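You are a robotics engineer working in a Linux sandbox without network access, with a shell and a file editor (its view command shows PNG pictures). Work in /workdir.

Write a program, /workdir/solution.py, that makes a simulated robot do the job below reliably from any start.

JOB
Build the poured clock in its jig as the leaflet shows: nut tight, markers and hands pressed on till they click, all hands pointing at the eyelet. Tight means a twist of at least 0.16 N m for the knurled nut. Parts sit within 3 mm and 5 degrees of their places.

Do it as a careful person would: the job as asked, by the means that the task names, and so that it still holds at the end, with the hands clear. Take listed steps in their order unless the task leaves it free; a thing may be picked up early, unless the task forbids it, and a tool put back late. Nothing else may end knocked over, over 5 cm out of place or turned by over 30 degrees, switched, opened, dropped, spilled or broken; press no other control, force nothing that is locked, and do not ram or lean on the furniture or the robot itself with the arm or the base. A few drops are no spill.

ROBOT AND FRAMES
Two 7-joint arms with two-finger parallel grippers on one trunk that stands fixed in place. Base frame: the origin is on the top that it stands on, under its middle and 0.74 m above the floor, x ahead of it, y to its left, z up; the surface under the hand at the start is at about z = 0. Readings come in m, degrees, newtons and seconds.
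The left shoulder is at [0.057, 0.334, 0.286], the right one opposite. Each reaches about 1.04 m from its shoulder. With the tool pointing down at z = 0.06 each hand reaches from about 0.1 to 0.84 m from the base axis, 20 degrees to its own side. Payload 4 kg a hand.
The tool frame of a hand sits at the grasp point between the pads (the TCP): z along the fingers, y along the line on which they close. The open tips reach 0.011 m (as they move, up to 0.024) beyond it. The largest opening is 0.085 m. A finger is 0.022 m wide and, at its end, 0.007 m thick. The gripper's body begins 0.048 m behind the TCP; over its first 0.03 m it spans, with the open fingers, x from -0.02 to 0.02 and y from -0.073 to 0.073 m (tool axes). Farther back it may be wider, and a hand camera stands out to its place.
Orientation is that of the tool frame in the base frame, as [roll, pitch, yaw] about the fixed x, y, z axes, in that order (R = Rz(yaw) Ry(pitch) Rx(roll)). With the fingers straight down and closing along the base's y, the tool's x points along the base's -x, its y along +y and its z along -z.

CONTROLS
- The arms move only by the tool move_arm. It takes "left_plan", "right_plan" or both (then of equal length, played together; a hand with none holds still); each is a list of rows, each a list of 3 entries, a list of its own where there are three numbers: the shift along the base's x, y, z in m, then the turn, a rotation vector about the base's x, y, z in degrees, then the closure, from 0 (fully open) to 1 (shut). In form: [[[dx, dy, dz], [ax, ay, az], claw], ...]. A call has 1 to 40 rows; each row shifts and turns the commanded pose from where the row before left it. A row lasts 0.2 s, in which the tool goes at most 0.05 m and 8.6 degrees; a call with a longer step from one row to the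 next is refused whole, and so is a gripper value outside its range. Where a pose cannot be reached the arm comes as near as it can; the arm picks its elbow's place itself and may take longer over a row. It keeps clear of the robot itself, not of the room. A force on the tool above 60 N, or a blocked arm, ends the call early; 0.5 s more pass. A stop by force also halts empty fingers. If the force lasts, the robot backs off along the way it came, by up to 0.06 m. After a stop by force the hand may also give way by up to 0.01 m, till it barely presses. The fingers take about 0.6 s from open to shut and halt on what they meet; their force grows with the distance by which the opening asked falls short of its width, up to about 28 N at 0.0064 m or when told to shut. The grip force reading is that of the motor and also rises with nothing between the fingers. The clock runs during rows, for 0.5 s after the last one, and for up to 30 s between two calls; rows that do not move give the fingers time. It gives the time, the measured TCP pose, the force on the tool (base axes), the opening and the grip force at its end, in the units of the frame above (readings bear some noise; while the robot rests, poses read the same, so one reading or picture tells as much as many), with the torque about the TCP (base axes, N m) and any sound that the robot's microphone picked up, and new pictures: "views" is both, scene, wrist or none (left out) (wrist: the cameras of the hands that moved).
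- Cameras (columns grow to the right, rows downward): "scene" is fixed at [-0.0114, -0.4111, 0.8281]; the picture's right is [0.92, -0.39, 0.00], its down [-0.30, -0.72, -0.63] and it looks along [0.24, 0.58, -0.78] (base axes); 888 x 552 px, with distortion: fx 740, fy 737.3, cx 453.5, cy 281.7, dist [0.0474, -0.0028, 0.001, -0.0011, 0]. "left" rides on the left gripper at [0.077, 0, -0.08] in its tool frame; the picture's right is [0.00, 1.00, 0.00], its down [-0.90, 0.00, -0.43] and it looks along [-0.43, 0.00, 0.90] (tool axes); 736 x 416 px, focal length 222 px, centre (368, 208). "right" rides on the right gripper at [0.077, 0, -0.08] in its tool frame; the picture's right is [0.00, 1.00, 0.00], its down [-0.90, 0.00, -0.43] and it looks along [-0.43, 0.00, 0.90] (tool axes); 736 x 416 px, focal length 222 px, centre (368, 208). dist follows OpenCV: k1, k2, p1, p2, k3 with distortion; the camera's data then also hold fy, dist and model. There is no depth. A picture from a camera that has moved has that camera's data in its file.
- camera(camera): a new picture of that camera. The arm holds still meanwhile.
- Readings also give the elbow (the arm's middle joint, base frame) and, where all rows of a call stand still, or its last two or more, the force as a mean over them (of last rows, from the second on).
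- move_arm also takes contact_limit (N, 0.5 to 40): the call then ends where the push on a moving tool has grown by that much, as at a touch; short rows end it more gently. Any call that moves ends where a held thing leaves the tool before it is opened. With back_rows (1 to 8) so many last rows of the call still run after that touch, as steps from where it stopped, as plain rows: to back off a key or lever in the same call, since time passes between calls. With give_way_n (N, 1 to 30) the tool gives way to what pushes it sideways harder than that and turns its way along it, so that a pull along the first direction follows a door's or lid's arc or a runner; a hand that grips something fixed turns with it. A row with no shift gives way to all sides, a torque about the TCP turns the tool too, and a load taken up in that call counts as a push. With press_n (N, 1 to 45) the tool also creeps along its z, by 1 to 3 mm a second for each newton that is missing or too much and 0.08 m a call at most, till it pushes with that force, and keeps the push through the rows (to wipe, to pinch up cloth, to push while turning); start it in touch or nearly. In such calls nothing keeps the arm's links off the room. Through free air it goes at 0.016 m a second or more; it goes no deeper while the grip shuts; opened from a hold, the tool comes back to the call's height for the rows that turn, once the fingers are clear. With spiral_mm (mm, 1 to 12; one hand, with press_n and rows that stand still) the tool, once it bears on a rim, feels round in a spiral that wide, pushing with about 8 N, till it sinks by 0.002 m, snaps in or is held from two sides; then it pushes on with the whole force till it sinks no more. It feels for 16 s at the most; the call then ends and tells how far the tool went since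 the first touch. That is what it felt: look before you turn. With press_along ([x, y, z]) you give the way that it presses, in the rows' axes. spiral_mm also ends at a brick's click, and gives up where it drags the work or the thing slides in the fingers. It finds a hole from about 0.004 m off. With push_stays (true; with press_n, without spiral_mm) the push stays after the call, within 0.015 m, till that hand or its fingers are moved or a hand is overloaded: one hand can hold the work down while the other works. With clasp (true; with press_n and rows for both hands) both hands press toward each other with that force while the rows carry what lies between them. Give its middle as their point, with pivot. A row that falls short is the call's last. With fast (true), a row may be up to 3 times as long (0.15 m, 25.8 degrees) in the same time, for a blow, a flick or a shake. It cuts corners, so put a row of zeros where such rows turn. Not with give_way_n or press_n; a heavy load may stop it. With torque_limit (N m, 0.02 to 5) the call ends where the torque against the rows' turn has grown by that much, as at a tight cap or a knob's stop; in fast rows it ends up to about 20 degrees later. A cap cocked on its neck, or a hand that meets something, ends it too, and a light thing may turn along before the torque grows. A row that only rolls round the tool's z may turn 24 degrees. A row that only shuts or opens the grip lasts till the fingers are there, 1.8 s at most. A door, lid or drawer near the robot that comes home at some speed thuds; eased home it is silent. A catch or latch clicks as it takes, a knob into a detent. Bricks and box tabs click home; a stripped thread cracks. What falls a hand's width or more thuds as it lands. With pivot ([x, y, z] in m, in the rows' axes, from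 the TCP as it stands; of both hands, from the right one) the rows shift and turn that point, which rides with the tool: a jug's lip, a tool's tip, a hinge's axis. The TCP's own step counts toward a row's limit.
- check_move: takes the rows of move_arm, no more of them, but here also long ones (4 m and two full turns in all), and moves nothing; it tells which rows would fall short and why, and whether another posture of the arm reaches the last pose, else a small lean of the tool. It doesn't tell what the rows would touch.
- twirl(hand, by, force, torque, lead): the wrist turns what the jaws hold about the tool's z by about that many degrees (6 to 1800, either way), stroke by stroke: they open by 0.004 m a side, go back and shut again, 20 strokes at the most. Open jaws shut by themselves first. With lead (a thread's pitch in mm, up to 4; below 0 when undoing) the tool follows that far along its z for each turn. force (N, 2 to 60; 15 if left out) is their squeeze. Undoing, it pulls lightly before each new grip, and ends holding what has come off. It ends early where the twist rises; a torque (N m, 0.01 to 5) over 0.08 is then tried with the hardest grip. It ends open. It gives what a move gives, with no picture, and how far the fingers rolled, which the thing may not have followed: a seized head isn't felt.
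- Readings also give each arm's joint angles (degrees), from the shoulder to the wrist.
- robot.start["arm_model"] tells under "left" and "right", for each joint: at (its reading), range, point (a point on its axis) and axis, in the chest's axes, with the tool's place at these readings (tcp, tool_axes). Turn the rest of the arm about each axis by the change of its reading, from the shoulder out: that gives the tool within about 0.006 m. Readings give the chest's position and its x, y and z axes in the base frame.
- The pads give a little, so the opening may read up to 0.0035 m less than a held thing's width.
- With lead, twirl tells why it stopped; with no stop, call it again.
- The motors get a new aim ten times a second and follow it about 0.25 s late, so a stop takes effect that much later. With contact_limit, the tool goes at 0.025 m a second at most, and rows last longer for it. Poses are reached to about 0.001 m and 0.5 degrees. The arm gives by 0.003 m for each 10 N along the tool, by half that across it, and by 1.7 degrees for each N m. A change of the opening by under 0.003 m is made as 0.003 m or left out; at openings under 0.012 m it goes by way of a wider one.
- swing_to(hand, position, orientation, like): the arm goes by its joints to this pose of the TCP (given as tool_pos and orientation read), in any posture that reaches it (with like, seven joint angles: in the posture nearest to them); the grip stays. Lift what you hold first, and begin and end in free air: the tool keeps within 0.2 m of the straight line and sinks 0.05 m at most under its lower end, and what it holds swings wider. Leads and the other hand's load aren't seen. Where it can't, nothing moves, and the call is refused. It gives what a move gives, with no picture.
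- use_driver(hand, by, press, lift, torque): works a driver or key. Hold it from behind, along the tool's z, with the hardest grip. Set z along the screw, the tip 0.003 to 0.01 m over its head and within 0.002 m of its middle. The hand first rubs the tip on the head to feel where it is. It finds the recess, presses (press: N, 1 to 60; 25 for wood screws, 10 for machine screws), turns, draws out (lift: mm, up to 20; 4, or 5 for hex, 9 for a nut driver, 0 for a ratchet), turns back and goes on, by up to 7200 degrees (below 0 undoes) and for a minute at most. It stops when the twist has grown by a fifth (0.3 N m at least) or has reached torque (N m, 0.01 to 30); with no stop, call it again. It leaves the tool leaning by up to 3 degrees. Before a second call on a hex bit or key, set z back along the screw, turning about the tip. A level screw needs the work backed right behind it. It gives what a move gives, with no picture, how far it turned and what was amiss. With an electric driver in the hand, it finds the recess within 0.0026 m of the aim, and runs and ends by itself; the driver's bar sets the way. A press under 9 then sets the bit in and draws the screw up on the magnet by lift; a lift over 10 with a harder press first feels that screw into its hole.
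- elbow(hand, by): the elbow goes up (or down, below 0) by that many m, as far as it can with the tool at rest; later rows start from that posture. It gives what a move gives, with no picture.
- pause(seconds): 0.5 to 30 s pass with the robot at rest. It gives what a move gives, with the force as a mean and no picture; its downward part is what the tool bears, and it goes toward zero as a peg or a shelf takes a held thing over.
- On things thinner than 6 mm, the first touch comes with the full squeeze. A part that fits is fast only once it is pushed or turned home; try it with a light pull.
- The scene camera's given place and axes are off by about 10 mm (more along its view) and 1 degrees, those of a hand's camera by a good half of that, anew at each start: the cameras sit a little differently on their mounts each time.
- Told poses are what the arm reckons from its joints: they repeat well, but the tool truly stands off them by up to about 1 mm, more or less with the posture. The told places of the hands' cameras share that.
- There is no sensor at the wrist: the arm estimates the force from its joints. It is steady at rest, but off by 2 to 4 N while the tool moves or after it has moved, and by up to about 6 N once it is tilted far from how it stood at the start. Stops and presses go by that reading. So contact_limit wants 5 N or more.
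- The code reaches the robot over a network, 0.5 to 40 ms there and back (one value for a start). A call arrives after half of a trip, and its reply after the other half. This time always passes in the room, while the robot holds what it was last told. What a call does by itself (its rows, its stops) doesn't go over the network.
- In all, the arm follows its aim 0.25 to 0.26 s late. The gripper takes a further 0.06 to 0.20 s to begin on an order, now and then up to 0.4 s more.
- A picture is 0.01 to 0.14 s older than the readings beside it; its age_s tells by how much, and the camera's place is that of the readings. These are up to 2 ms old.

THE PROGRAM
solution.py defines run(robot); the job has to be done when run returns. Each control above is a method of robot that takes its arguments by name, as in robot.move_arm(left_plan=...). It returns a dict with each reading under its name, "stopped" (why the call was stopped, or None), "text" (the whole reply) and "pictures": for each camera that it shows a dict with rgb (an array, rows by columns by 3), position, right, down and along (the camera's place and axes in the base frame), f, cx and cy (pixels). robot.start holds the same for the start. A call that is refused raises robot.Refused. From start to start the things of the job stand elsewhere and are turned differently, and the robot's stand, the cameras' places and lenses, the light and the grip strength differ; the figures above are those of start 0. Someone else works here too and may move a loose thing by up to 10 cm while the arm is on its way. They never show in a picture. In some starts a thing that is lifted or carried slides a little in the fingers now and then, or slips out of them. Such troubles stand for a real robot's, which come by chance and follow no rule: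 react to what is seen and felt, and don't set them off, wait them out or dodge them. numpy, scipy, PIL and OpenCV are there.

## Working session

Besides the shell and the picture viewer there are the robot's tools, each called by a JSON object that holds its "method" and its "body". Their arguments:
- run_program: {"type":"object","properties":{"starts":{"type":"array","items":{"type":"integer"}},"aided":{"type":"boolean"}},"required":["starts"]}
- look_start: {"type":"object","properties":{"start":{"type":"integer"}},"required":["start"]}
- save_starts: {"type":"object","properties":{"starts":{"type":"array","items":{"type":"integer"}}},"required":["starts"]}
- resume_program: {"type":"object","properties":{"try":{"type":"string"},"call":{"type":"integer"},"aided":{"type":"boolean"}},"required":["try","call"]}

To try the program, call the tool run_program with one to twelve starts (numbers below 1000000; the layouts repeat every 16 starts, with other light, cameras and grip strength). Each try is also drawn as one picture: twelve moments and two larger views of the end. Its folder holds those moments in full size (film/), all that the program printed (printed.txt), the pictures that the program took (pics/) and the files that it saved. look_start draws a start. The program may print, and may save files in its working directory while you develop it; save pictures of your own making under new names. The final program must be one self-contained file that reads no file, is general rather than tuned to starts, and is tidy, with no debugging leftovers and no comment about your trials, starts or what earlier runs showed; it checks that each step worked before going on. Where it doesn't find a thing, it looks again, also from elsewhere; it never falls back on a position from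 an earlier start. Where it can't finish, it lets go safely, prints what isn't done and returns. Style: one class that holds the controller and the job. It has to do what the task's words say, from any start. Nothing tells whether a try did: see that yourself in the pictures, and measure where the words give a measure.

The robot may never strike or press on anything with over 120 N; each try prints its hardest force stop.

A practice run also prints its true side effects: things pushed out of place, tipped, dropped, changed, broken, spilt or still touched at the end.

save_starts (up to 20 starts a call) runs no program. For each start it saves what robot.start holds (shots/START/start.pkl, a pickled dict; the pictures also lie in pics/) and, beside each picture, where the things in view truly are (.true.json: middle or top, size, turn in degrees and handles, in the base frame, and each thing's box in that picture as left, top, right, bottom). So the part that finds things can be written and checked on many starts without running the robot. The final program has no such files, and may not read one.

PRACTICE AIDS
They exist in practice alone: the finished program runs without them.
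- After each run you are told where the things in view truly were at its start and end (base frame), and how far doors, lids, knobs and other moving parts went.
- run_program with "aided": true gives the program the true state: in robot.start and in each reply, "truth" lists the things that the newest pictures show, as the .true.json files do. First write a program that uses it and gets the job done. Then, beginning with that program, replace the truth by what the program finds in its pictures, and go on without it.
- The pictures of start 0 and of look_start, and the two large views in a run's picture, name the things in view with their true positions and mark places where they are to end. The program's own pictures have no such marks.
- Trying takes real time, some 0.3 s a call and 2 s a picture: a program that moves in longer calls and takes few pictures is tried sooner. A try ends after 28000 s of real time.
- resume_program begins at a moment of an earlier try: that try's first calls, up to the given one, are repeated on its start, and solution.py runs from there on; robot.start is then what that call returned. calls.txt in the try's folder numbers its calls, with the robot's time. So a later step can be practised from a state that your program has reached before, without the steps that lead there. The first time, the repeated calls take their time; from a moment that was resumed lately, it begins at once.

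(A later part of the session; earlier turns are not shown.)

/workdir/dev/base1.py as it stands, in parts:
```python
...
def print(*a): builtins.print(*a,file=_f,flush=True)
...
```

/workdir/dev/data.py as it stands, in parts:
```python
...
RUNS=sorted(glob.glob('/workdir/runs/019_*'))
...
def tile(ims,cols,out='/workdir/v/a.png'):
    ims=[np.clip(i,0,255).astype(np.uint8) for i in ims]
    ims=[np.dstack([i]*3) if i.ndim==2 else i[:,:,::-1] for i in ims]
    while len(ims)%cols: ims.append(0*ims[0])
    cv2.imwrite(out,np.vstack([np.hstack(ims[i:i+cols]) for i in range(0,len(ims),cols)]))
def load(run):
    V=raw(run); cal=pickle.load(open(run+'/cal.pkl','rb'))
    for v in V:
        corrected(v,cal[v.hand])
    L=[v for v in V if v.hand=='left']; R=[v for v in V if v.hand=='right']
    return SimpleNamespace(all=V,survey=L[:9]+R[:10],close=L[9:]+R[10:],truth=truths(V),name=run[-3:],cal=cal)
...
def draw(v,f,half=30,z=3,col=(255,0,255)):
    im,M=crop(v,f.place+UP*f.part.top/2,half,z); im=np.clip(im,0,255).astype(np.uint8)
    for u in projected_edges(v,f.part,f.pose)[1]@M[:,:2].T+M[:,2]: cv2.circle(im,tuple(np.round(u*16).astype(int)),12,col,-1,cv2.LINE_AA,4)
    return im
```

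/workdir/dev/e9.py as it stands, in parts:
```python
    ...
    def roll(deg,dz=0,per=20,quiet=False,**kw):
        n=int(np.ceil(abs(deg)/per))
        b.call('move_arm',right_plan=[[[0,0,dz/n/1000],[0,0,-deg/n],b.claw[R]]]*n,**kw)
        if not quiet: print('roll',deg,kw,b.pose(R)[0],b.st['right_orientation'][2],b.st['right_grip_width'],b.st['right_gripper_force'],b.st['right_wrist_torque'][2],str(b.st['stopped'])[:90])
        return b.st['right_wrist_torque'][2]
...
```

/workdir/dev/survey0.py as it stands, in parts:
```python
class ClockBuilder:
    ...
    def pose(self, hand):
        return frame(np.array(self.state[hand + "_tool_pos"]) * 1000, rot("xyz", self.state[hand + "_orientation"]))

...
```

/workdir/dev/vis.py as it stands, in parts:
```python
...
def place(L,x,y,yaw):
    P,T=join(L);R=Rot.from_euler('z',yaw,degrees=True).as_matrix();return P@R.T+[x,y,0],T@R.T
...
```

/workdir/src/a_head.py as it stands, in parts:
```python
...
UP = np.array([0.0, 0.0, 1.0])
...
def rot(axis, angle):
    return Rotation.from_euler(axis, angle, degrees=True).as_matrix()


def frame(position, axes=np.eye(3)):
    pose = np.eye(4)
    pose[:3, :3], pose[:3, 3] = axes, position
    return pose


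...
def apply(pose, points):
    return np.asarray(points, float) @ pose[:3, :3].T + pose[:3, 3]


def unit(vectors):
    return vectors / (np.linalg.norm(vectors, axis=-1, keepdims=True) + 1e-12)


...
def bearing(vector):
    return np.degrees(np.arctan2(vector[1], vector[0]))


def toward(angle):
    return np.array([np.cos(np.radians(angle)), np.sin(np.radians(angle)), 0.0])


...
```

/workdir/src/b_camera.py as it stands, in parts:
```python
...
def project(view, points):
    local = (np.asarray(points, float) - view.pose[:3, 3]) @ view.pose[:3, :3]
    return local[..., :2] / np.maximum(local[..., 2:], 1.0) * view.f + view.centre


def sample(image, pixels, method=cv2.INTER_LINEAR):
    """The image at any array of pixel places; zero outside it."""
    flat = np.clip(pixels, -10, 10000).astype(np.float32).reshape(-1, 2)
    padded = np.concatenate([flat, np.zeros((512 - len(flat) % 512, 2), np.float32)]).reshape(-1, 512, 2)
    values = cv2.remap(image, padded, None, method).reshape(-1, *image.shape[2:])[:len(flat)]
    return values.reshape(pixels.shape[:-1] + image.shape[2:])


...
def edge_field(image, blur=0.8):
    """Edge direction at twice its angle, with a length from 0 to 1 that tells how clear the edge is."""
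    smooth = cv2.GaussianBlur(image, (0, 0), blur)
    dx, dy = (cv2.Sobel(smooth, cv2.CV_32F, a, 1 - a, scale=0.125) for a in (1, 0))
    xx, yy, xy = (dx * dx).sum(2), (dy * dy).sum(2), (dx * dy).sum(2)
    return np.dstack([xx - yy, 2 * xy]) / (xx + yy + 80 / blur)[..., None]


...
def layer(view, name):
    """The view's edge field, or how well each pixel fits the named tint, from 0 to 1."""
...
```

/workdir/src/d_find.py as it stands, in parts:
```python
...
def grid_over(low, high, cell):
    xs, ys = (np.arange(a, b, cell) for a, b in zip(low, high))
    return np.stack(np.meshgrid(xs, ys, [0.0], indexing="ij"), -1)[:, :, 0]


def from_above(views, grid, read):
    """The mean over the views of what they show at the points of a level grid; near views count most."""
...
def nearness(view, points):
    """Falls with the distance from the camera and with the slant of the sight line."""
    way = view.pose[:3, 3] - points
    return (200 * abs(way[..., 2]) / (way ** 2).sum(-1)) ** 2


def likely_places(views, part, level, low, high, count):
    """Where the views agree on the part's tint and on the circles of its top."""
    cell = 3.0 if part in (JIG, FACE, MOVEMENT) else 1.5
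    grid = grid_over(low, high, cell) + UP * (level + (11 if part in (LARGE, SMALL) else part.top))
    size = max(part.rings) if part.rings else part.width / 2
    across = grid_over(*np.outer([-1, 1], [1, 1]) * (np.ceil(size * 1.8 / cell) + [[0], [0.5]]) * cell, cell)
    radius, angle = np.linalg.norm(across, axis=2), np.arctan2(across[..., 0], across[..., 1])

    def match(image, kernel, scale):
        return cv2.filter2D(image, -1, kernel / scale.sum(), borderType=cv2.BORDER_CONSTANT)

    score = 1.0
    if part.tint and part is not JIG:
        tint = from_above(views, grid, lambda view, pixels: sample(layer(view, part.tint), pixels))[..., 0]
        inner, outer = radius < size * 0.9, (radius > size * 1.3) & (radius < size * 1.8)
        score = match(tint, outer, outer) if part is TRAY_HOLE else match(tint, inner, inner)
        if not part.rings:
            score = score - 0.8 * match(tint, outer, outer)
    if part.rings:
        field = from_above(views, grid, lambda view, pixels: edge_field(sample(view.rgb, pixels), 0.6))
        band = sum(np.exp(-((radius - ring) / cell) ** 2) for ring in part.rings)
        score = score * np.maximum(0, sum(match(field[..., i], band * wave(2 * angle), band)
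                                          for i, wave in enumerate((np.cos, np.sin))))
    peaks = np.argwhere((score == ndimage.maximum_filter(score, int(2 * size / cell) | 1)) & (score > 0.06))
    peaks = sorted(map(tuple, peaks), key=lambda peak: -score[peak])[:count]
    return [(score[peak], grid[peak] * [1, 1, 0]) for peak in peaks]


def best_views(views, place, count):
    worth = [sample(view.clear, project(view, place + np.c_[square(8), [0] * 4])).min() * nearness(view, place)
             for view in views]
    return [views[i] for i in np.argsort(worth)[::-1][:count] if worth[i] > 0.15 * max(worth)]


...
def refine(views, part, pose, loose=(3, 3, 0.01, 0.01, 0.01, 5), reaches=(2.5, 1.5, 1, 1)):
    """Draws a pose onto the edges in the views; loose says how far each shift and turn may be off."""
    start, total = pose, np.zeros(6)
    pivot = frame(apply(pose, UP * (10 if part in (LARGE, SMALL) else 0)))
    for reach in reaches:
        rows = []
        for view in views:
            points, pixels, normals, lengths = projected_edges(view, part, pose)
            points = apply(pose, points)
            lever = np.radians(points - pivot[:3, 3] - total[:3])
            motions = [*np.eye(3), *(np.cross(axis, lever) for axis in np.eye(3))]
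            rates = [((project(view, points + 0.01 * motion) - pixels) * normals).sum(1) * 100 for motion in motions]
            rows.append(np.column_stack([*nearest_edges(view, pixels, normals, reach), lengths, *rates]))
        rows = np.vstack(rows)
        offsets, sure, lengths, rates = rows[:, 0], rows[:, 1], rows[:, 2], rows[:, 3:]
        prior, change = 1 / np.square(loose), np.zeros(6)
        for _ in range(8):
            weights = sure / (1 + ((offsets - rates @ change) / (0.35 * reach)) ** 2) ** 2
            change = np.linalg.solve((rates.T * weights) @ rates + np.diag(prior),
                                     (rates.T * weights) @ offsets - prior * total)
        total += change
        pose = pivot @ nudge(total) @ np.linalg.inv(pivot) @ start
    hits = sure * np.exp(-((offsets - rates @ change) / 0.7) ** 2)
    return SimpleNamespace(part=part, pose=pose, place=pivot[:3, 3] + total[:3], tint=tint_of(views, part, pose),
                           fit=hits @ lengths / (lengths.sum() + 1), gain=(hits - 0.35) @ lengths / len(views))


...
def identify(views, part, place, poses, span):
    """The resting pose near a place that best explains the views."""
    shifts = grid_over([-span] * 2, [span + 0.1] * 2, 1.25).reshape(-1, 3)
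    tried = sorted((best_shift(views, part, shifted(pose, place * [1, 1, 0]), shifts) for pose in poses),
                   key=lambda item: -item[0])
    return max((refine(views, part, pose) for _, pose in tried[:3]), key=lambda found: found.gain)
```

View /workdir/v/a.png

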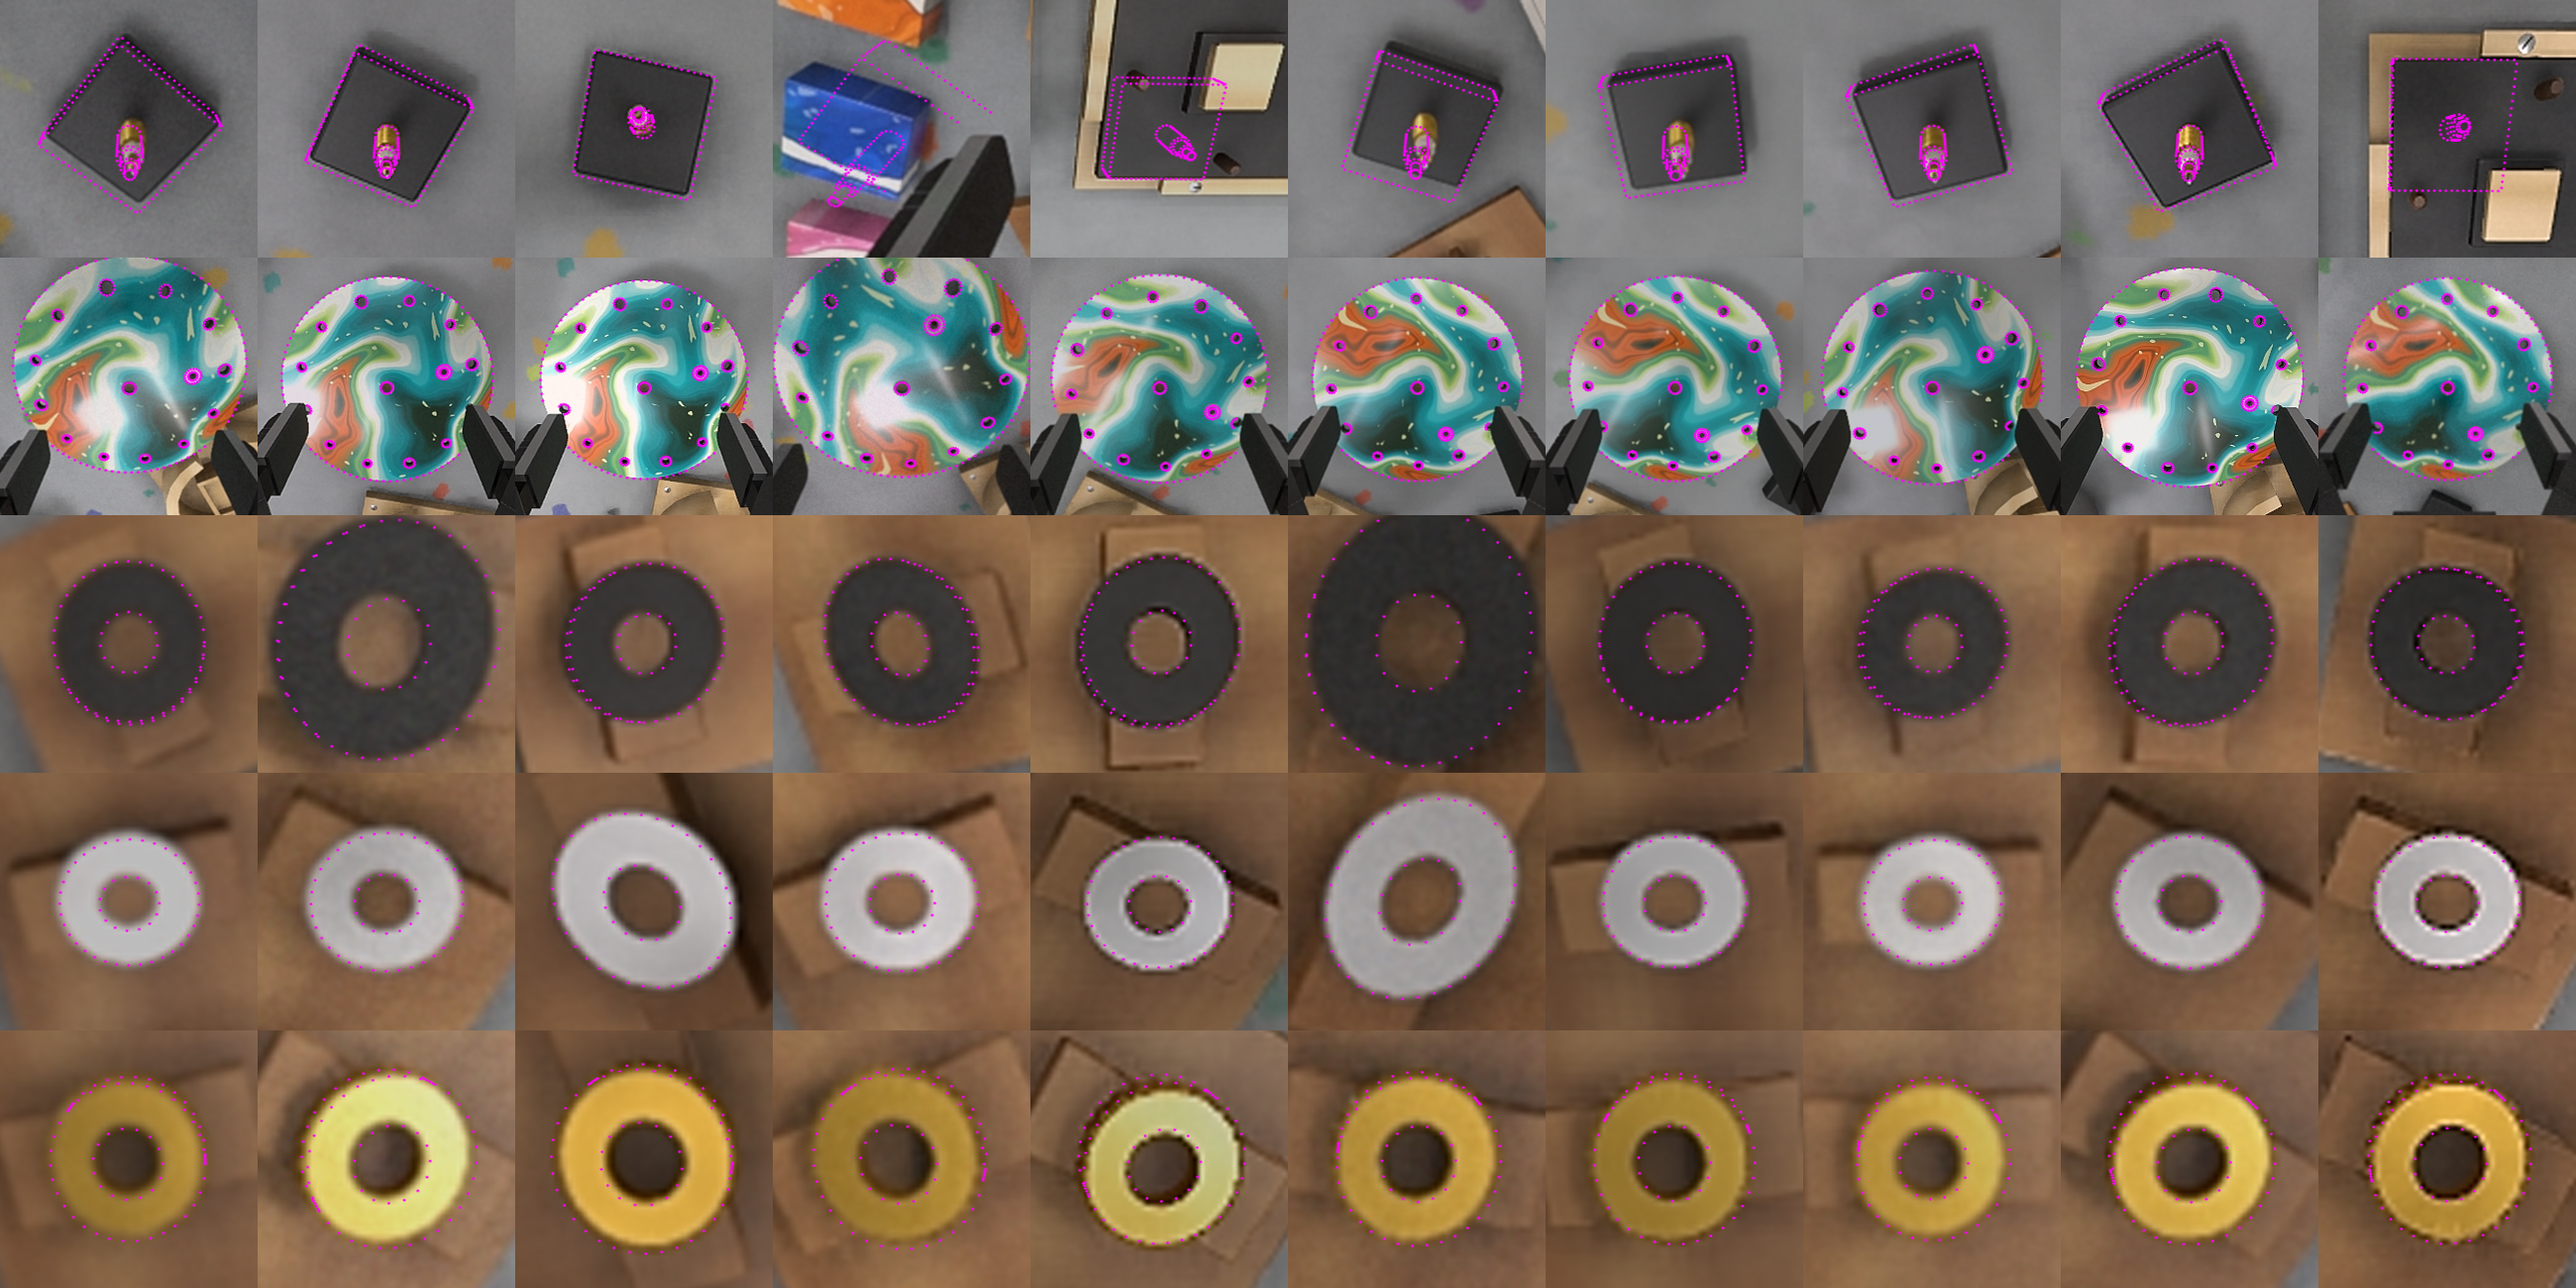

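```bash
cd /workdir && cat > src/c_shapes.py <<'EOF'


# ---------------------------------------------------------------- the kit's parts as shapes

def circle(radius, at=(0, 0), count=None):
    angles = np.linspace(0, 2 * np.pi, count or int(np.clip(radius * 3, 12, 90)), endpoint=False)
    return np.c_[np.cos(angles), np.sin(angles)] * radius + at


def square(half):
    return np.array([(half, half), (-half, half), (-half, -half), (half, -half)], float)


def raised(points, z):
    return np.c_[points, np.full(len(points), z)]


def contour(corners, z, spacing=None):
    """Points, tangents and lengths round a level loop: at its corners, or spaced along its sides."""
    corners = raised(corners, z)
    sides = np.roll(corners, -1, 0) - corners
    if spacing is None:
        return np.c_[corners, unit(sides + np.roll(sides, 1, 0)), np.linalg.norm(sides, axis=1)]
    return np.vstack([stroke(corner, corner + side, spacing) for corner, side in zip(corners, sides)])


def stroke(start, end, spacing):
    length = np.linalg.norm(end - start)
    count = int(np.ceil(length / spacing))
    along = (np.arange(count)[:, None] + 0.5) / count
    return np.c_[start + along * (end - start), np.tile([*(end - start) / length, length / count], (count, 1))]


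def solid(corners, low, high, spacing=None):
    """An upright convex body; without a spacing it is round, and its sides show only as an outline."""
    corners = np.array(corners, float)
    normals = raised(unit((np.roll(corners, -1, 0) - corners)[:, ::-1] * [1, -1]), 0)
    planes = np.vstack([np.c_[normals, (normals[:, :2] * corners).sum(1)], [0, 0, 1, high], [0, 0, -1, -low]])
    rims = [contour(corners, z, spacing) for z in ((low, high) if high - low > 2 else (high,))]
    return SimpleNamespace(corners=corners, low=low, high=high, planes=planes, rims=np.vstack(rims))


def outline(part, eye):
    """The edges of a part that show from the eye, all in the part's own frame."""
    edges = part.lines + [body.rims for body in part.solids]
    for body in part.solids:
        facing = body.planes[:-2, :3] @ eye > body.planes[:-2, 3]
        if body.high - body.low > 4:
            edges += [stroke(np.r_[corner, body.low + 0.5], np.r_[corner, body.high - 0.5], 2)
                      for corner in body.corners[facing != np.roll(facing, 1)]]
    edges = np.vstack(edges)
    for body in part.solids:
        outside = edges[:, :3] @ body.planes[:, :3].T - body.planes[:, 3] + 0.05
        rate = (eye - edges[:, :3]) @ body.planes[:, :3].T + 1e-9
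        enter = np.where(rate < 0, -outside / rate, 0).max(1)
        leave = np.where(rate > 0, -outside / rate, 1).min(1)
        edges = edges[np.maximum(enter, 0) > leave]
    return edges


def cue(tint, height, radius, rings=()):
    """What gives a part away from afar: a patch of a tint, or circles, at a height over its foot."""
    return SimpleNamespace(tint=tint, height=height, radius=radius, rings=rings)


def kit_part(name, solids, lines=(), tint=None, paint=(), middle=0.0, repeat=0, **facts):
    """A part: its bodies and lines, points that show its tint, and the turn after which it looks the same."""
    return SimpleNamespace(name=name, solids=solids, lines=list(lines), tint=tint, paint=np.array(paint, float),
                           middle=middle * UP, repeat=repeat, **facts)


def washer(name, radius, thickness, tint, seat):
    return kit_part(name, [solid(circle(radius), 0, thickness)], [contour(circle(BORE), thickness)], tint,
                    raised(circle((radius + BORE) / 2, count=8), thickness), kind="washer", top=thickness,
                    cue=cue(tint, thickness, radius, (radius, BORE)), width=2 * radius, rests=(16.0,), seat=seat)


def marker(name, radius, peg, tint):
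    return kit_part(name, [solid(circle(radius), 5, 15), solid(circle(peg), 0, 5)], [], tint,
                    [(0, 0, 6), (0, 0, 10), (0, 0, 14)], 10.0, kind="marker", top=15.0, cue=cue(tint, 11, radius),
                    width=2 * radius, rests=(0.0, 9.0), seat=48.0)


def clock_hand(name, hub, bore, top, blade, length, tint, seat):
    taper = length - 2.5 * blade
    shape = [(hub - 1, -blade), (taper, -blade), (length, -0.5), (length, 0.5), (taper, blade), (hub - 1, blade)]
    paint = [(x, 0, top - 1) for x in (-0.7 * hub, 0.7 * hub, 0.4 * length, 0.7 * length)]
    return kit_part(name, [solid(circle(hub), 0, top), solid(shape, 3.5, 5, 2.5)],
                    [contour(circle(bore), top)] if bore else [], tint, paint, repeat=360, kind="hand", top=top,
                    cue=cue(tint, top, hub, (hub, bore) if bore else (hub,)), width=2 * hub, rests=(14.0,), seat=seat,
                    length=length)


def jig_wall(start):
    arc = np.array([toward(angle)[:2] for angle in np.arange(start, start + 151, 15)])
    return contour(np.vstack([81 * arc, 68 * arc[::-1]]), 46, 7)


BORE = 5.15
EYELET = 50.0
HOURS = [74 * toward(-30 * hour) for hour in range(12)]

JIG = kit_part("jig", [], [jig_wall(-75), jig_wall(105), contour(square(34), 34, 5), contour(square(28.7), 34, 5)],
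               "plain", [(EYELET, 0, 55)], repeat=180, kind="jig", top=46.0, cue=cue(None, 46, 81, (68, 81)),
               rests=(0.0,))
MOVEMENT = kit_part("movement", [solid(square(27.5), 0, 16, 3), solid(circle(5), 16, 36.5),
                                 solid(circle(3.5), 36.5, 44), solid(circle(2), 44, 50)], [], "black",
                    raised(square(18), 16), repeat=90, kind="movement", top=16.0, cue=cue("brass", 27, 6), width=56.0,
                    rests=(0.0,), seat=28.0)
FACE = kit_part("face", [solid(circle(90), 0, 6)],
                [contour(circle(5.1), 6), contour(circle(3.5, (EYELET, 0)), 6), contour(circle(6.2, (EYELET, 0)), 6)]
                + [contour(circle(3.8 if hour % 3 else 4.8, place[:2]), 6) for hour, place in enumerate(HOURS)],
                repeat=360, kind="face", top=6.0, cue=cue(None, 6, 90, (90,)), width=180.0, rests=(45.0,), seat=47.0)
RUBBER = washer("rubber washer", 13.6, 3.0, "black", 44.0)
STEEL = washer("steel washer", 11.8, 1.6, "plain", 53.0)
NUT = washer("nut", 11.2, 8.0, "brass", 54.6)
LARGE = marker("large marker", 7.7, 3.3, "brass")
SMALL = marker("small marker", 6.0, 2.5, "white")
HOUR_HAND = clock_hand("hour hand", 8.1, 3.5, 5.8, 4.6, 50.0, "black", 65.0)
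MINUTE_HAND = clock_hand("minute hand", 7.1, 2.1, 5.8, 3.5, 66.0, "white", 71.0)
SECOND_HAND = clock_hand("second hand", 5.1, 0, 7.8, 1.2, 72.0, "red", 77.0)


def resting_poses(part, levels, fallen=False):
    """How a part may rest with its middle over the origin: upright on each level, or also toppled."""
    turns = np.arange(0, part.repeat, 3 if part is FACE else 6) if part.repeat else [0]
    poses = [frame(UP * level, rot("z", turn)) for level in levels for turn in turns]
    if part.kind == "marker":
        for level in levels if fallen else levels[:1]:
            poses.append(frame(UP * (level + 15), rot("y", 180)))
            poses += [frame(UP * (level + part.width / 2) - 10 * toward(turn), rot("z", turn) @ rot("y", 90))
                      for turn in range(0, 360, 20)]
    return poses
EOF
python - <<'EOF'
s=open('src/d_find.py').read()
a=s.index('def likely_places'); b=s.index('def best_views')
s=s[:a]+'''def likely_places(views, part, level, low, high, count):
    """Where the views agree on the part's cue, the likeliest place first."""
    cue = part.cue
    cell = 3.0 if cue.radius > 40 else 1.5
    grid = grid_over(low, high, cell) + UP * (level + cue.height)
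    across = grid_over(*np.outer([-1, 1], [1, 1]) * (np.ceil(cue.radius * 1.8 / cell) + [[0], [0.5]]) * cell, cell)
    radius, angle = np.linalg.norm(across, axis=2), np.arctan2(across[..., 0], across[..., 1])

    def match(image, kernel, scale):
        return cv2.filter2D(image, -1, kernel / scale.sum(), borderType=cv2.BORDER_CONSTANT)

    score = 1.0
    if cue.tint:
        tint = from_above(views, grid, lambda view, pixels: sample(layer(view, cue.tint), pixels))[..., 0]
        inner, outer = radius < cue.radius * 0.9, abs(radius / cue.radius - 1.55) < 0.25
        score = match(tint, inner, inner) - (0 if cue.rings else 0.8 * match(tint, outer, outer))
    if cue.rings:
        field = from_above(views, grid, lambda view, pixels: edge_field(sample(view.rgb, pixels), 0.6))
        band = sum(np.exp(-((radius - ring) / cell) ** 2) for ring in cue.rings)
        score = score * np.maximum(0, sum(match(field[..., i], band * wave(2 * angle), band)
                                          for i, wave in enumerate((np.cos, np.sin))))
    peaks = np.argwhere((score == ndimage.maximum_filter(score, int(2 * cue.radius / cell) | 1)) & (score > 0.06))
    peaks = sorted(map(tuple, peaks), key=lambda peak: -score[peak])[:count]
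    return [(score[peak], grid[peak] * [1, 1, 0]) for peak in peaks]


'''+s[b:]
s=s.replace("frame(apply(pose, UP * (10 if part in (LARGE, SMALL) else 0)))","frame(apply(pose, part.middle))")
s=s.replace("place + np.c_[square(8), [0] * 4]","place + raised(square(8), 0)")
open('src/d_find.py','w').write(s)
EOF
cat > dev/t_parts.py <<'EOF'
exec(open('/workdir/dev/data.py').read())
ims=[]
PARTS={'movement':MOVEMENT,'face':FACE,'rubber':RUBBER,'steel':STEEL,'nut':NUT,'hour':HOUR_HAND,'minute':MINUTE_HAND,'second':SECOND_HAND}
for key in sys.argv[1:]:
  part=PARTS[key]
  for run in RUNS:
    D=load(run); S=D.survey; t=time.time()
    T=[u for u in D.truth if (key+' hand' if part.repeat==360 and part is not FACE else key) in u['name']]
    out=[]
    for k,(s,p) in enumerate(likely_places(S,part,part.rests[0],(0,-540),(560,480),6 if key=='movement' else 3)):
        vs=best_views(S,p+UP*(part.rests[0]+part.top),3)
        f=identify(vs,part,p,resting_poses(part,part.rests),2.5); f.k=k; f.s=s
        out.append(f)
    out.sort(key=lambda f:-f.fit*f.tint); best=f=out[0]
    d=f.place-T[0]['c'] if T else f.place
    print(D.name,key[:3],'#%d %.2f (%.1f,%.1f) %.0f f%.2f t%.2f'%(f.k,f.s,d[0],d[1],bearing(f.pose[:3,0]),f.fit,f.tint),'next %.2f'%(out[1].fit*out[1].tint if len(out)>1 else 0))
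    if key!='movement' and len(ims)%5<5 and run in RUNS[:5]:
        v=best_views(D.all,best.place,1)[0]; best.place=apply(best.pose,[28,0,0])
        ims.append(draw(v,best,55,3))
tile(ims,5)
EOF
python dev/t_parts.py movement hour minute second
```

```text
114 mov #1 0.75 (0.2,0.1) 20 f0.49 t1.00 next 0.02
115 mov #1 0.69 (1.1,-0.3) 55 f0.69 t1.00 next 0.02
117 mov #2 0.64 (-0.7,-0.2) 77 f0.67 t1.00 next 0.01
118 mov #1 0.74 (-1.3,-0.2) 26 f0.40 t1.00 next 0.02
119 mov #0 0.72 (0.6,0.1) 23 f0.44 t0.85 next 0.02
120 mov #1 0.73 (-1.1,-0.0) 38 f0.52 t0.97 next 0.01
121 mov #0 0.64 (-0.6,-1.2) 87 f0.49 t0.92 next 0.02
123 mov #0 0.65 (-0.3,0.1) 77 f0.57 t1.00 next 0.03
126 mov #2 0.65 (0.5,0.1) 17 f0.70 t1.00 next 0.02
127 mov #4 0.55 (0.6,0.1) 42 f0.45 t1.00 next 0.03
114 hou #0 0.33 (444.2,96.1) -3 f0.54 t1.00 next 0.19
115 hou #0 0.35 (-20.8,0.8) -2 f0.70 t1.00 next 0.24
117 hou #0 0.34 (429.6,-20.9) 0 f0.72 t1.00 next 0.31
118 hou #0 0.36 (435.9,-121.3) -3 f0.70 t1.00 next 0.27
119 hou #0 0.32 (-21.3,2.1) -7 f0.71 t1.00 next 0.20
120 hou #0 0.37 (429.8,52.5) 5 f0.71 t1.00 next 0.23
121 hou #0 0.36 (-21.7,-1.7) 4 f0.67 t1.00 next 0.19
123 hou #0 0.37 (430.9,-7.9) 5 f0.69 t1.00 next 0.24
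126 hou #0 0.38 (395.6,-39.7) -4 f0.70 t1.00 next 0.25
127 hou #0 0.41 (378.3,123.0) 5 f0.61 t1.00 next 0.32
114 min #0 0.64 (441.7,50.1) -3 f0.67 t1.00 next 0.12
115 min #0 0.67 (-30.2,0.6) -2 f0.65 t1.00 next 0.08
117 min #0 0.63 (429.8,-66.8) 0 f0.77 t1.00 next 0.12
118 min #0 0.70 (433.4,-167.5) -3 f0.67 t1.00 next 0.09
119 min #0 0.70 (433.4,-37.6) -6 f0.78 t1.00 next 0.17
120 min #0 0.72 (433.7,6.6) 5 f0.72 t1.00 next 0.12
121 min #0 0.70 (440.5,31.4) 4 f0.71 t1.00 next 0.16
123 min #0 0.67 (434.3,-53.0) 4 f0.67 t1.00 next 0.12
126 min #0 0.67 (392.3,-85.3) -4 f0.72 t1.00 next 0.11
127 min #0 0.67 (382.0,76.8) 5 f0.73 t1.00 next 0.11
114 sec #0 0.47 (438.8,4.3) -3 f0.62 t0.55 next 0.00
115 sec #0 0.56 (427.8,-51.3) -2 f0.66 t0.58 next 0.00
117 sec #0 0.54 (429.7,-112.5) 0 f0.68 t0.66 next 0.00
118 sec #0 0.56 (430.2,-213.1) -3 f0.67 t0.60 next 0.00
119 sec #0 0.48 (428.0,-83.5) -6 f0.80 t0.65 next 0.00
120 sec #0 0.54 (437.1,-39.2) 5 f0.73 t0.64 next 0.00
121 sec #0 0.52 (444.0,-14.8) 4 f0.74 t0.66 next 0.00
123 sec #0 0.56 (438.4,-99.8) 5 f0.66 t0.58 next 0.00
126 sec #0 0.57 (389.0,-131.6) -4 f0.72 t0.77 next 0.00
127 sec #0 0.59 (386.1,31.0) 6 f0.64 t0.72 next 0.00
```

View /workdir/v/a.png

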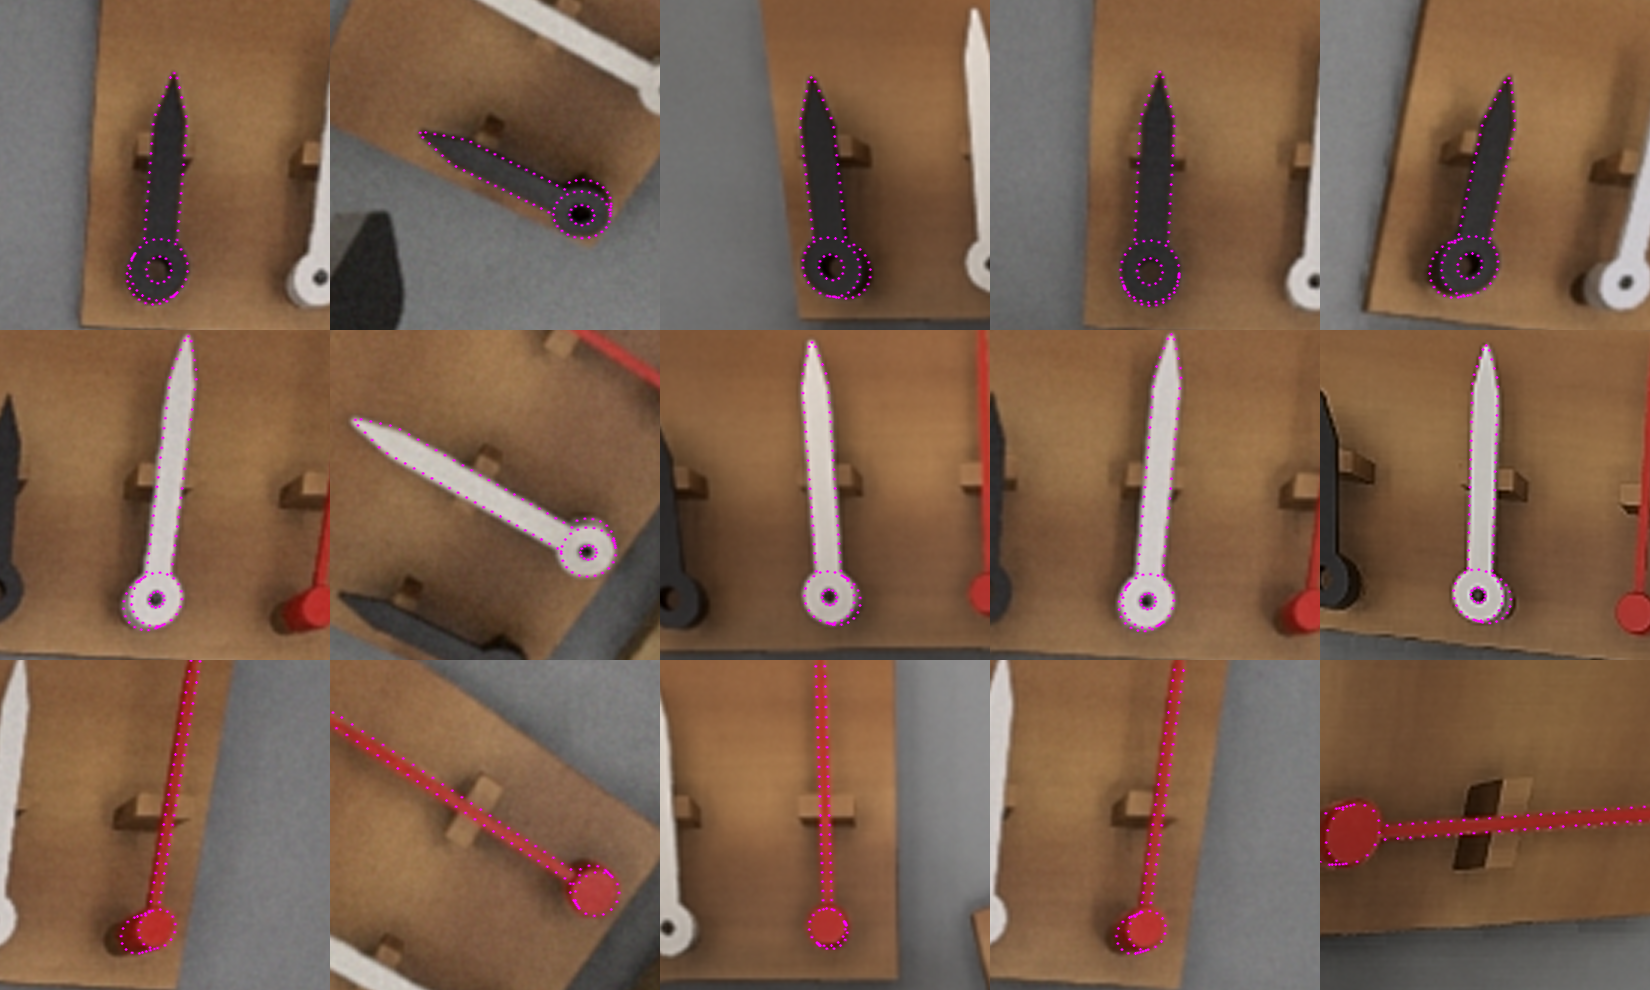

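```bash
cd /workdir && cat >> src/d_find.py <<'EOF'


# ---------------------------------------------------------------- free room

BENCH_LOW, BENCH_HIGH, BENCH_CELL = np.array([-60.0, -620.0]), np.array([660.0, 560.0]), 2.0


def carve(views):
    """How high things may stand on the bench: a spot is free where views see the bare table through it."""
    grid = grid_over(BENCH_LOW, BENCH_HIGH, BENCH_CELL)
    heights, taken = np.zeros(grid.shape[:2], np.float32), True
    for z, top in ((9, 18), (20, 32), (36, 48), (52, 60)):
        through = sum(sample(layer(view, "table") * view.clear, project(view, grid + UP * z))
                      * (nearness(view, grid) > 0.03) for view in views)
        taken = taken & ndimage.binary_closing(through < 1.3, iterations=2)
        taken = ndimage.binary_opening(taken, iterations=2)
        heights[taken] = top
    return heights
EOF
cat > dev/t_map.py <<'EOF'
exec(open('/workdir/dev/data.py').read())
ims=[]
for run in [RUNS[int(i)] for i in sys.argv[1:]]:
    D=load(run); S=D.survey; t=time.time()
    H=carve(S); print('%.1f'%(time.time()-t))
    g=grid_over(BENCH_LOW,BENCH_HIGH,2.0)+UP*9
    top=from_above(S,g,lambda v,p:sample(v.rgb,p))
    ims+= [top[::-1,::-1], np.dstack([H*4]*3)[::-1,::-1]]
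tile(ims[::2]+ims[1::2],len(ims)//2)
EOF
python dev/t_map.py 1 3 6
```

```text
2.0
1.7
1.7
```

View /workdir/v/a.png

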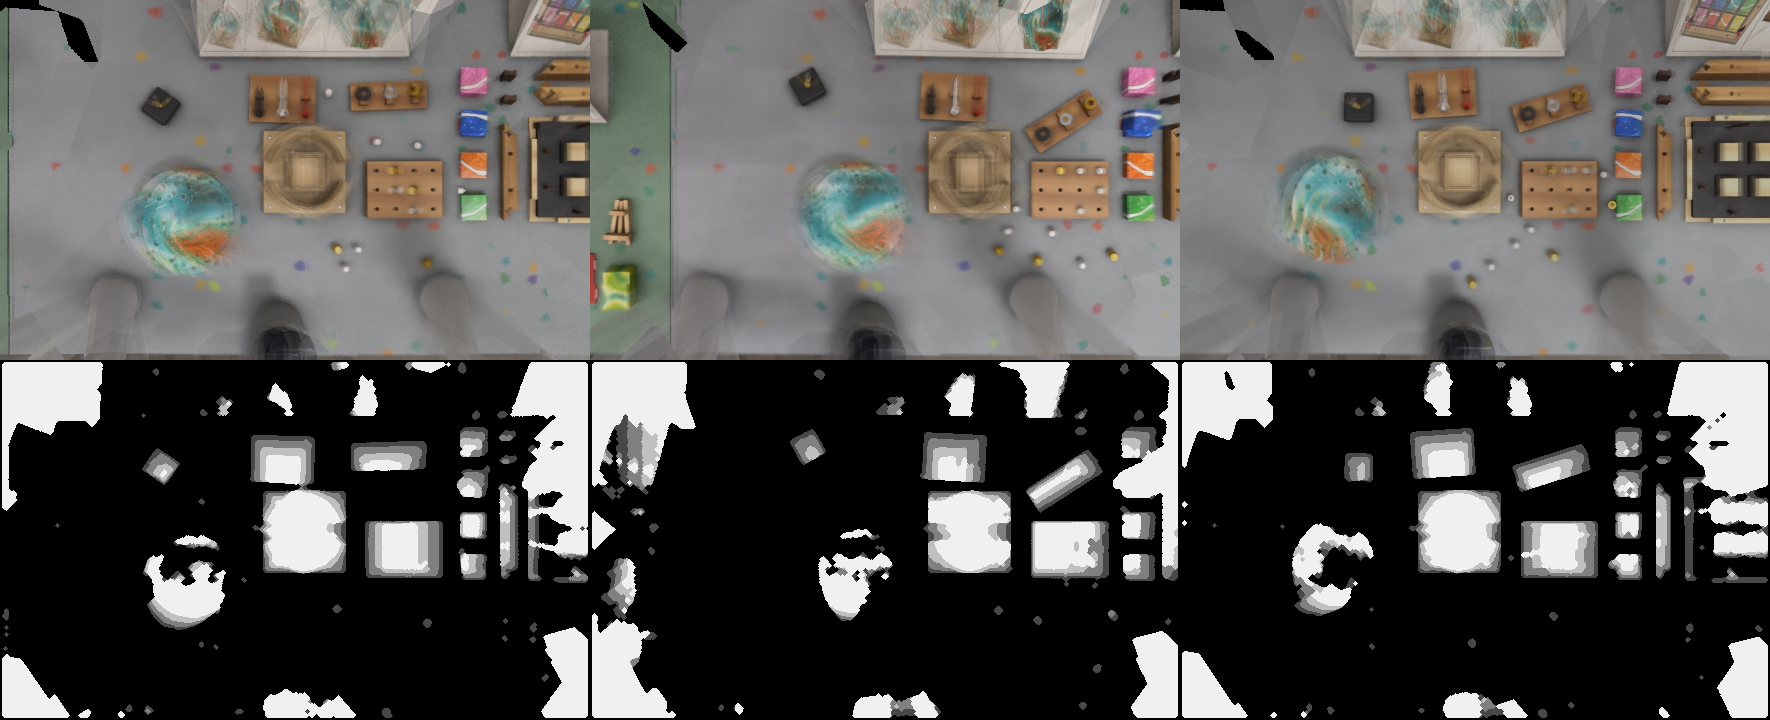

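```bash
cd /workdir && cat > dev/t_spots.py <<'EOF'
exec(open('/workdir/dev/data.py').read())
for run in RUNS:
    cal=pickle.load(open(run+'/cal.pkl','rb'))
    s=np.vstack([c.spots for c in cal.values()]); t=s[(s[:,2]>65)&(s[:,2]<400)&(s[:,0]>300)&(s[:,0]<800)]
    A=np.c_[np.ones(len(t)),t[:,2]]
    fit=least_squares(lambda x:A@x-t[:,0],[550,0],loss='cauchy',f_scale=3).x
    print(run[-3:],len(s),len(t),fit,np.percentile(t[:,0]-0.58*t[:,2],[2,10,30,50,90]).round(),np.percentile(t[:,2],[50,98]).round())
EOF
python dev/t_spots.py; cat dev/base1.py | head -120
```

```text
114 1615 71 [544.11   0.57] [186. 354. 542. 543. 546.] [ 74. 213.]
115 1639 43 [550.36   0.53] [237. 289. 545. 546. 548.] [ 72. 217.]
117 1615 48 [558.32   0.5 ] [249. 321. 548. 551. 553.] [ 75. 172.]
118 1126 30 [547.32   0.55] [123. 224. 511. 545. 546.] [ 74. 370.]
119 1319 30 [558.56   0.46] [250. 337. 547. 550. 552.] [ 71. 134.]
120 2043 96 [549.21   0.56] [179. 315. 547. 548. 549.] [ 74. 316.]
121 2000 67 [551.5    0.53] [226. 388. 547. 548. 548.] [ 73. 248.]
123 1626 52 [565.66   0.33] [176. 539. 540. 541. 549.] [ 74. 341.]
126 1514 181 [498.92   0.56] [292. 496. 496. 496. 498.] [ 83. 150.]
127 1655 157 [499.77   0.56] [381. 496. 497. 499. 500.] [ 78. 120.]
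import numpy as np, pickle, os, time, cv2
from scipy.spatial.transform import Rotation as Rot
np.set_printoptions(precision=2,suppress=True,linewidth=160)
def Rz(d): return Rot.from_euler('z',d,degrees=True).as_matrix()
def Ry(d): return Rot.from_euler('y',d,degrees=True).as_matrix()
def Rx(d): return Rot.from_euler('x',d,degrees=True).as_matrix()
DOWN=np.diag([-1.,1.,-1.])
CAM=np.array([77.,0,-80]); ALONG=np.array([-0.429,0,0.9033])
def A(*x): return np.array(x,float)
def tip(w): return 10.8+0.955*(np.sqrt(57.12**2-(w/2-4.9)**2)-43)
import builtins
_f=open('dbg.txt','w')
def print(*a): builtins.print(*a,file=_f,flush=True)
class B:
    def __init__(s,robot):
        s.r=robot; s.st=robot.start; s.log=[]; s.n=0
        s.claw={h:max(0,1-s.st[h+'_grip_width']/0.085) for h in('left','right')}
        s.cmd={h:s.pose(h) for h in('left','right')}
    def call(s,name,**kw):
        s.n+=1; r=getattr(s.r,name)(**kw)
        if 'time' in r: s.st=r
        return r
    def pose(s,h):
        return np.array(s.st[h+'_tool_pos'])*1000,Rot.from_euler('xyz',s.st[h+'_orientation'],degrees=True).as_matrix()
    def sync(s,h): s.cmd[h]=s.pose(h)
    def rep(s,h,tag=''):
        p,R=s.pose(h);st=s.st
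        extra=[l for l in st['text'].split('\n') if not l.startswith(('time','left','right','chest'))]
        print(s.n,tag,h[0],p,'e',p-s.cmd[h][0],'w',st[h+'_grip_width'],'F',st[h+'_ft_force'],'T',st[h+'_wrist_torque'],[e[:230].replace('; the commanded pose now lies on the row\'s line, as far along as the tool got','') for e in extra] or '')
    def rows(s,h,p,R,step,n=None):
        p0,R0=s.cmd[h]
        d=(p-p0)/1000; w=Rot.from_matrix(R@R0.T).as_rotvec(degrees=True)
        n=n or int(max(1,np.ceil(np.linalg.norm(d)*1000/step),np.ceil(np.linalg.norm(w)/8)))
        s.cmd[h]=(p,R)
        return [[list(d/n),list(w/n),s.claw[h]]]*n
    def go(s,h,p=None,R=None,w=None,step=40,tag='',**kw):
        p=s.cmd[h][0] if p is None else np.array(p,float); R=s.cmd[h][1] if R is None else R
        if w is not None: s.claw[h]=1-w/85
        s.call('move_arm',**{h+'_plan':s.rows(h,p,R,step)},**kw); s.rep(h,tag)
        if s.st['stopped'] or 'press_n' in kw: s.sync(h)
        return s.st
    def by(s,h,d,**kw): return s.go(h,s.cmd[h][0]+d,**kw)
    def fine(s,h,p,R=None):
        p=np.array(p,float)
        s.go(h,p+[0,0,9],R)
        s.go(h,p+[0,0,6])
        for z in(3,0):
            e=s.pose(h)[0]-s.cmd[h][0]
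            s.go(h,p+[0,0,z]-e)
        print('   fine err',s.pose(h)[0]-p)
    def look(s,h,tag=''):
        st=s.call('camera',camera=h)
        pic=dict(st['pictures'][h]); 
        pic['st']={k:v for k,v in s.st.items() if k!='pictures'}; pic['tag']=tag; pic['truth']=st.get('truth'); pic['hand']=h
        s.log.append(pic)
        return pic
    def truth(s,pic,*names):
        for t in pic['truth'] or []:
            if any(n in t['name'] for n in names): print('   TRUE',{k:v for k,v in t.items() if k!='box'})
    def aim(s,target,R,dist):
        return np.array(target)-R@ALONG*dist-R@CAM
    def save(s):
        pickle.dump(s.log,open('log.pkl','wb'))

    def both(s,pl,Rl,pr,Rr,step=20,tag='',**kw):
        n=max(int(np.ceil(max(np.linalg.norm(p-s.cmd[h][0])/step,np.degrees(Rot.from_matrix(R@s.cmd[h][1].T).magnitude())/5,1))) for h,p,R in(('left',pl,Rl),('right',pr,Rr)))
        s.call('move_arm',left_plan=s.rows('left',pl,Rl,step,n),right_plan=s.rows('right',pr,Rr,step,n),**kw)
        s.rep('left',tag);s.rep('right',tag)
        if s.st['stopped'] or 'press_n' in kw: s.sync('left');s.sync('right')
```

```bash
cd /workdir
ls runs; for r in 005 006 008; do echo == $r; cut -c1-260 runs/${r}_start0/dbg.txt 2>/dev/null | grep -v TRUE | grep -iE "heard|stopp|contact|push" | head -12; done
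```

```text
002_start10
003_start0
004_start0
005_start0
006_start0
007_start0
008_start0
009_start0
010_start0
011_start0
012_start0
013_start0
014_start0
015_start0
016_start8
017_start0
018_start118
019_start114
019_start115
019_start117
019_start118
019_start119
019_start120
019_start121
019_start123
019_start126
019_start127
== 005
== 006
== 008
22  l [372.3 178.2  59.6] e [2.98 4.6  4.8 ] w 0.05 F [1.0, -0.1, 1.9] T [-0.01, 0.02, 0.06] ['stopped in row 9 (left hand): the force on the tool changed by as much as was asked']
22  r [258.9  21.8  60.1] e [-1.68 -5.    3.9 ] w 0.05 F [-0.6, -1.5, 0.4] T [0.16, 0.05, 0.04] ['stopped in row 9 (left hand): the force on the tool changed by as much as was asked']
```

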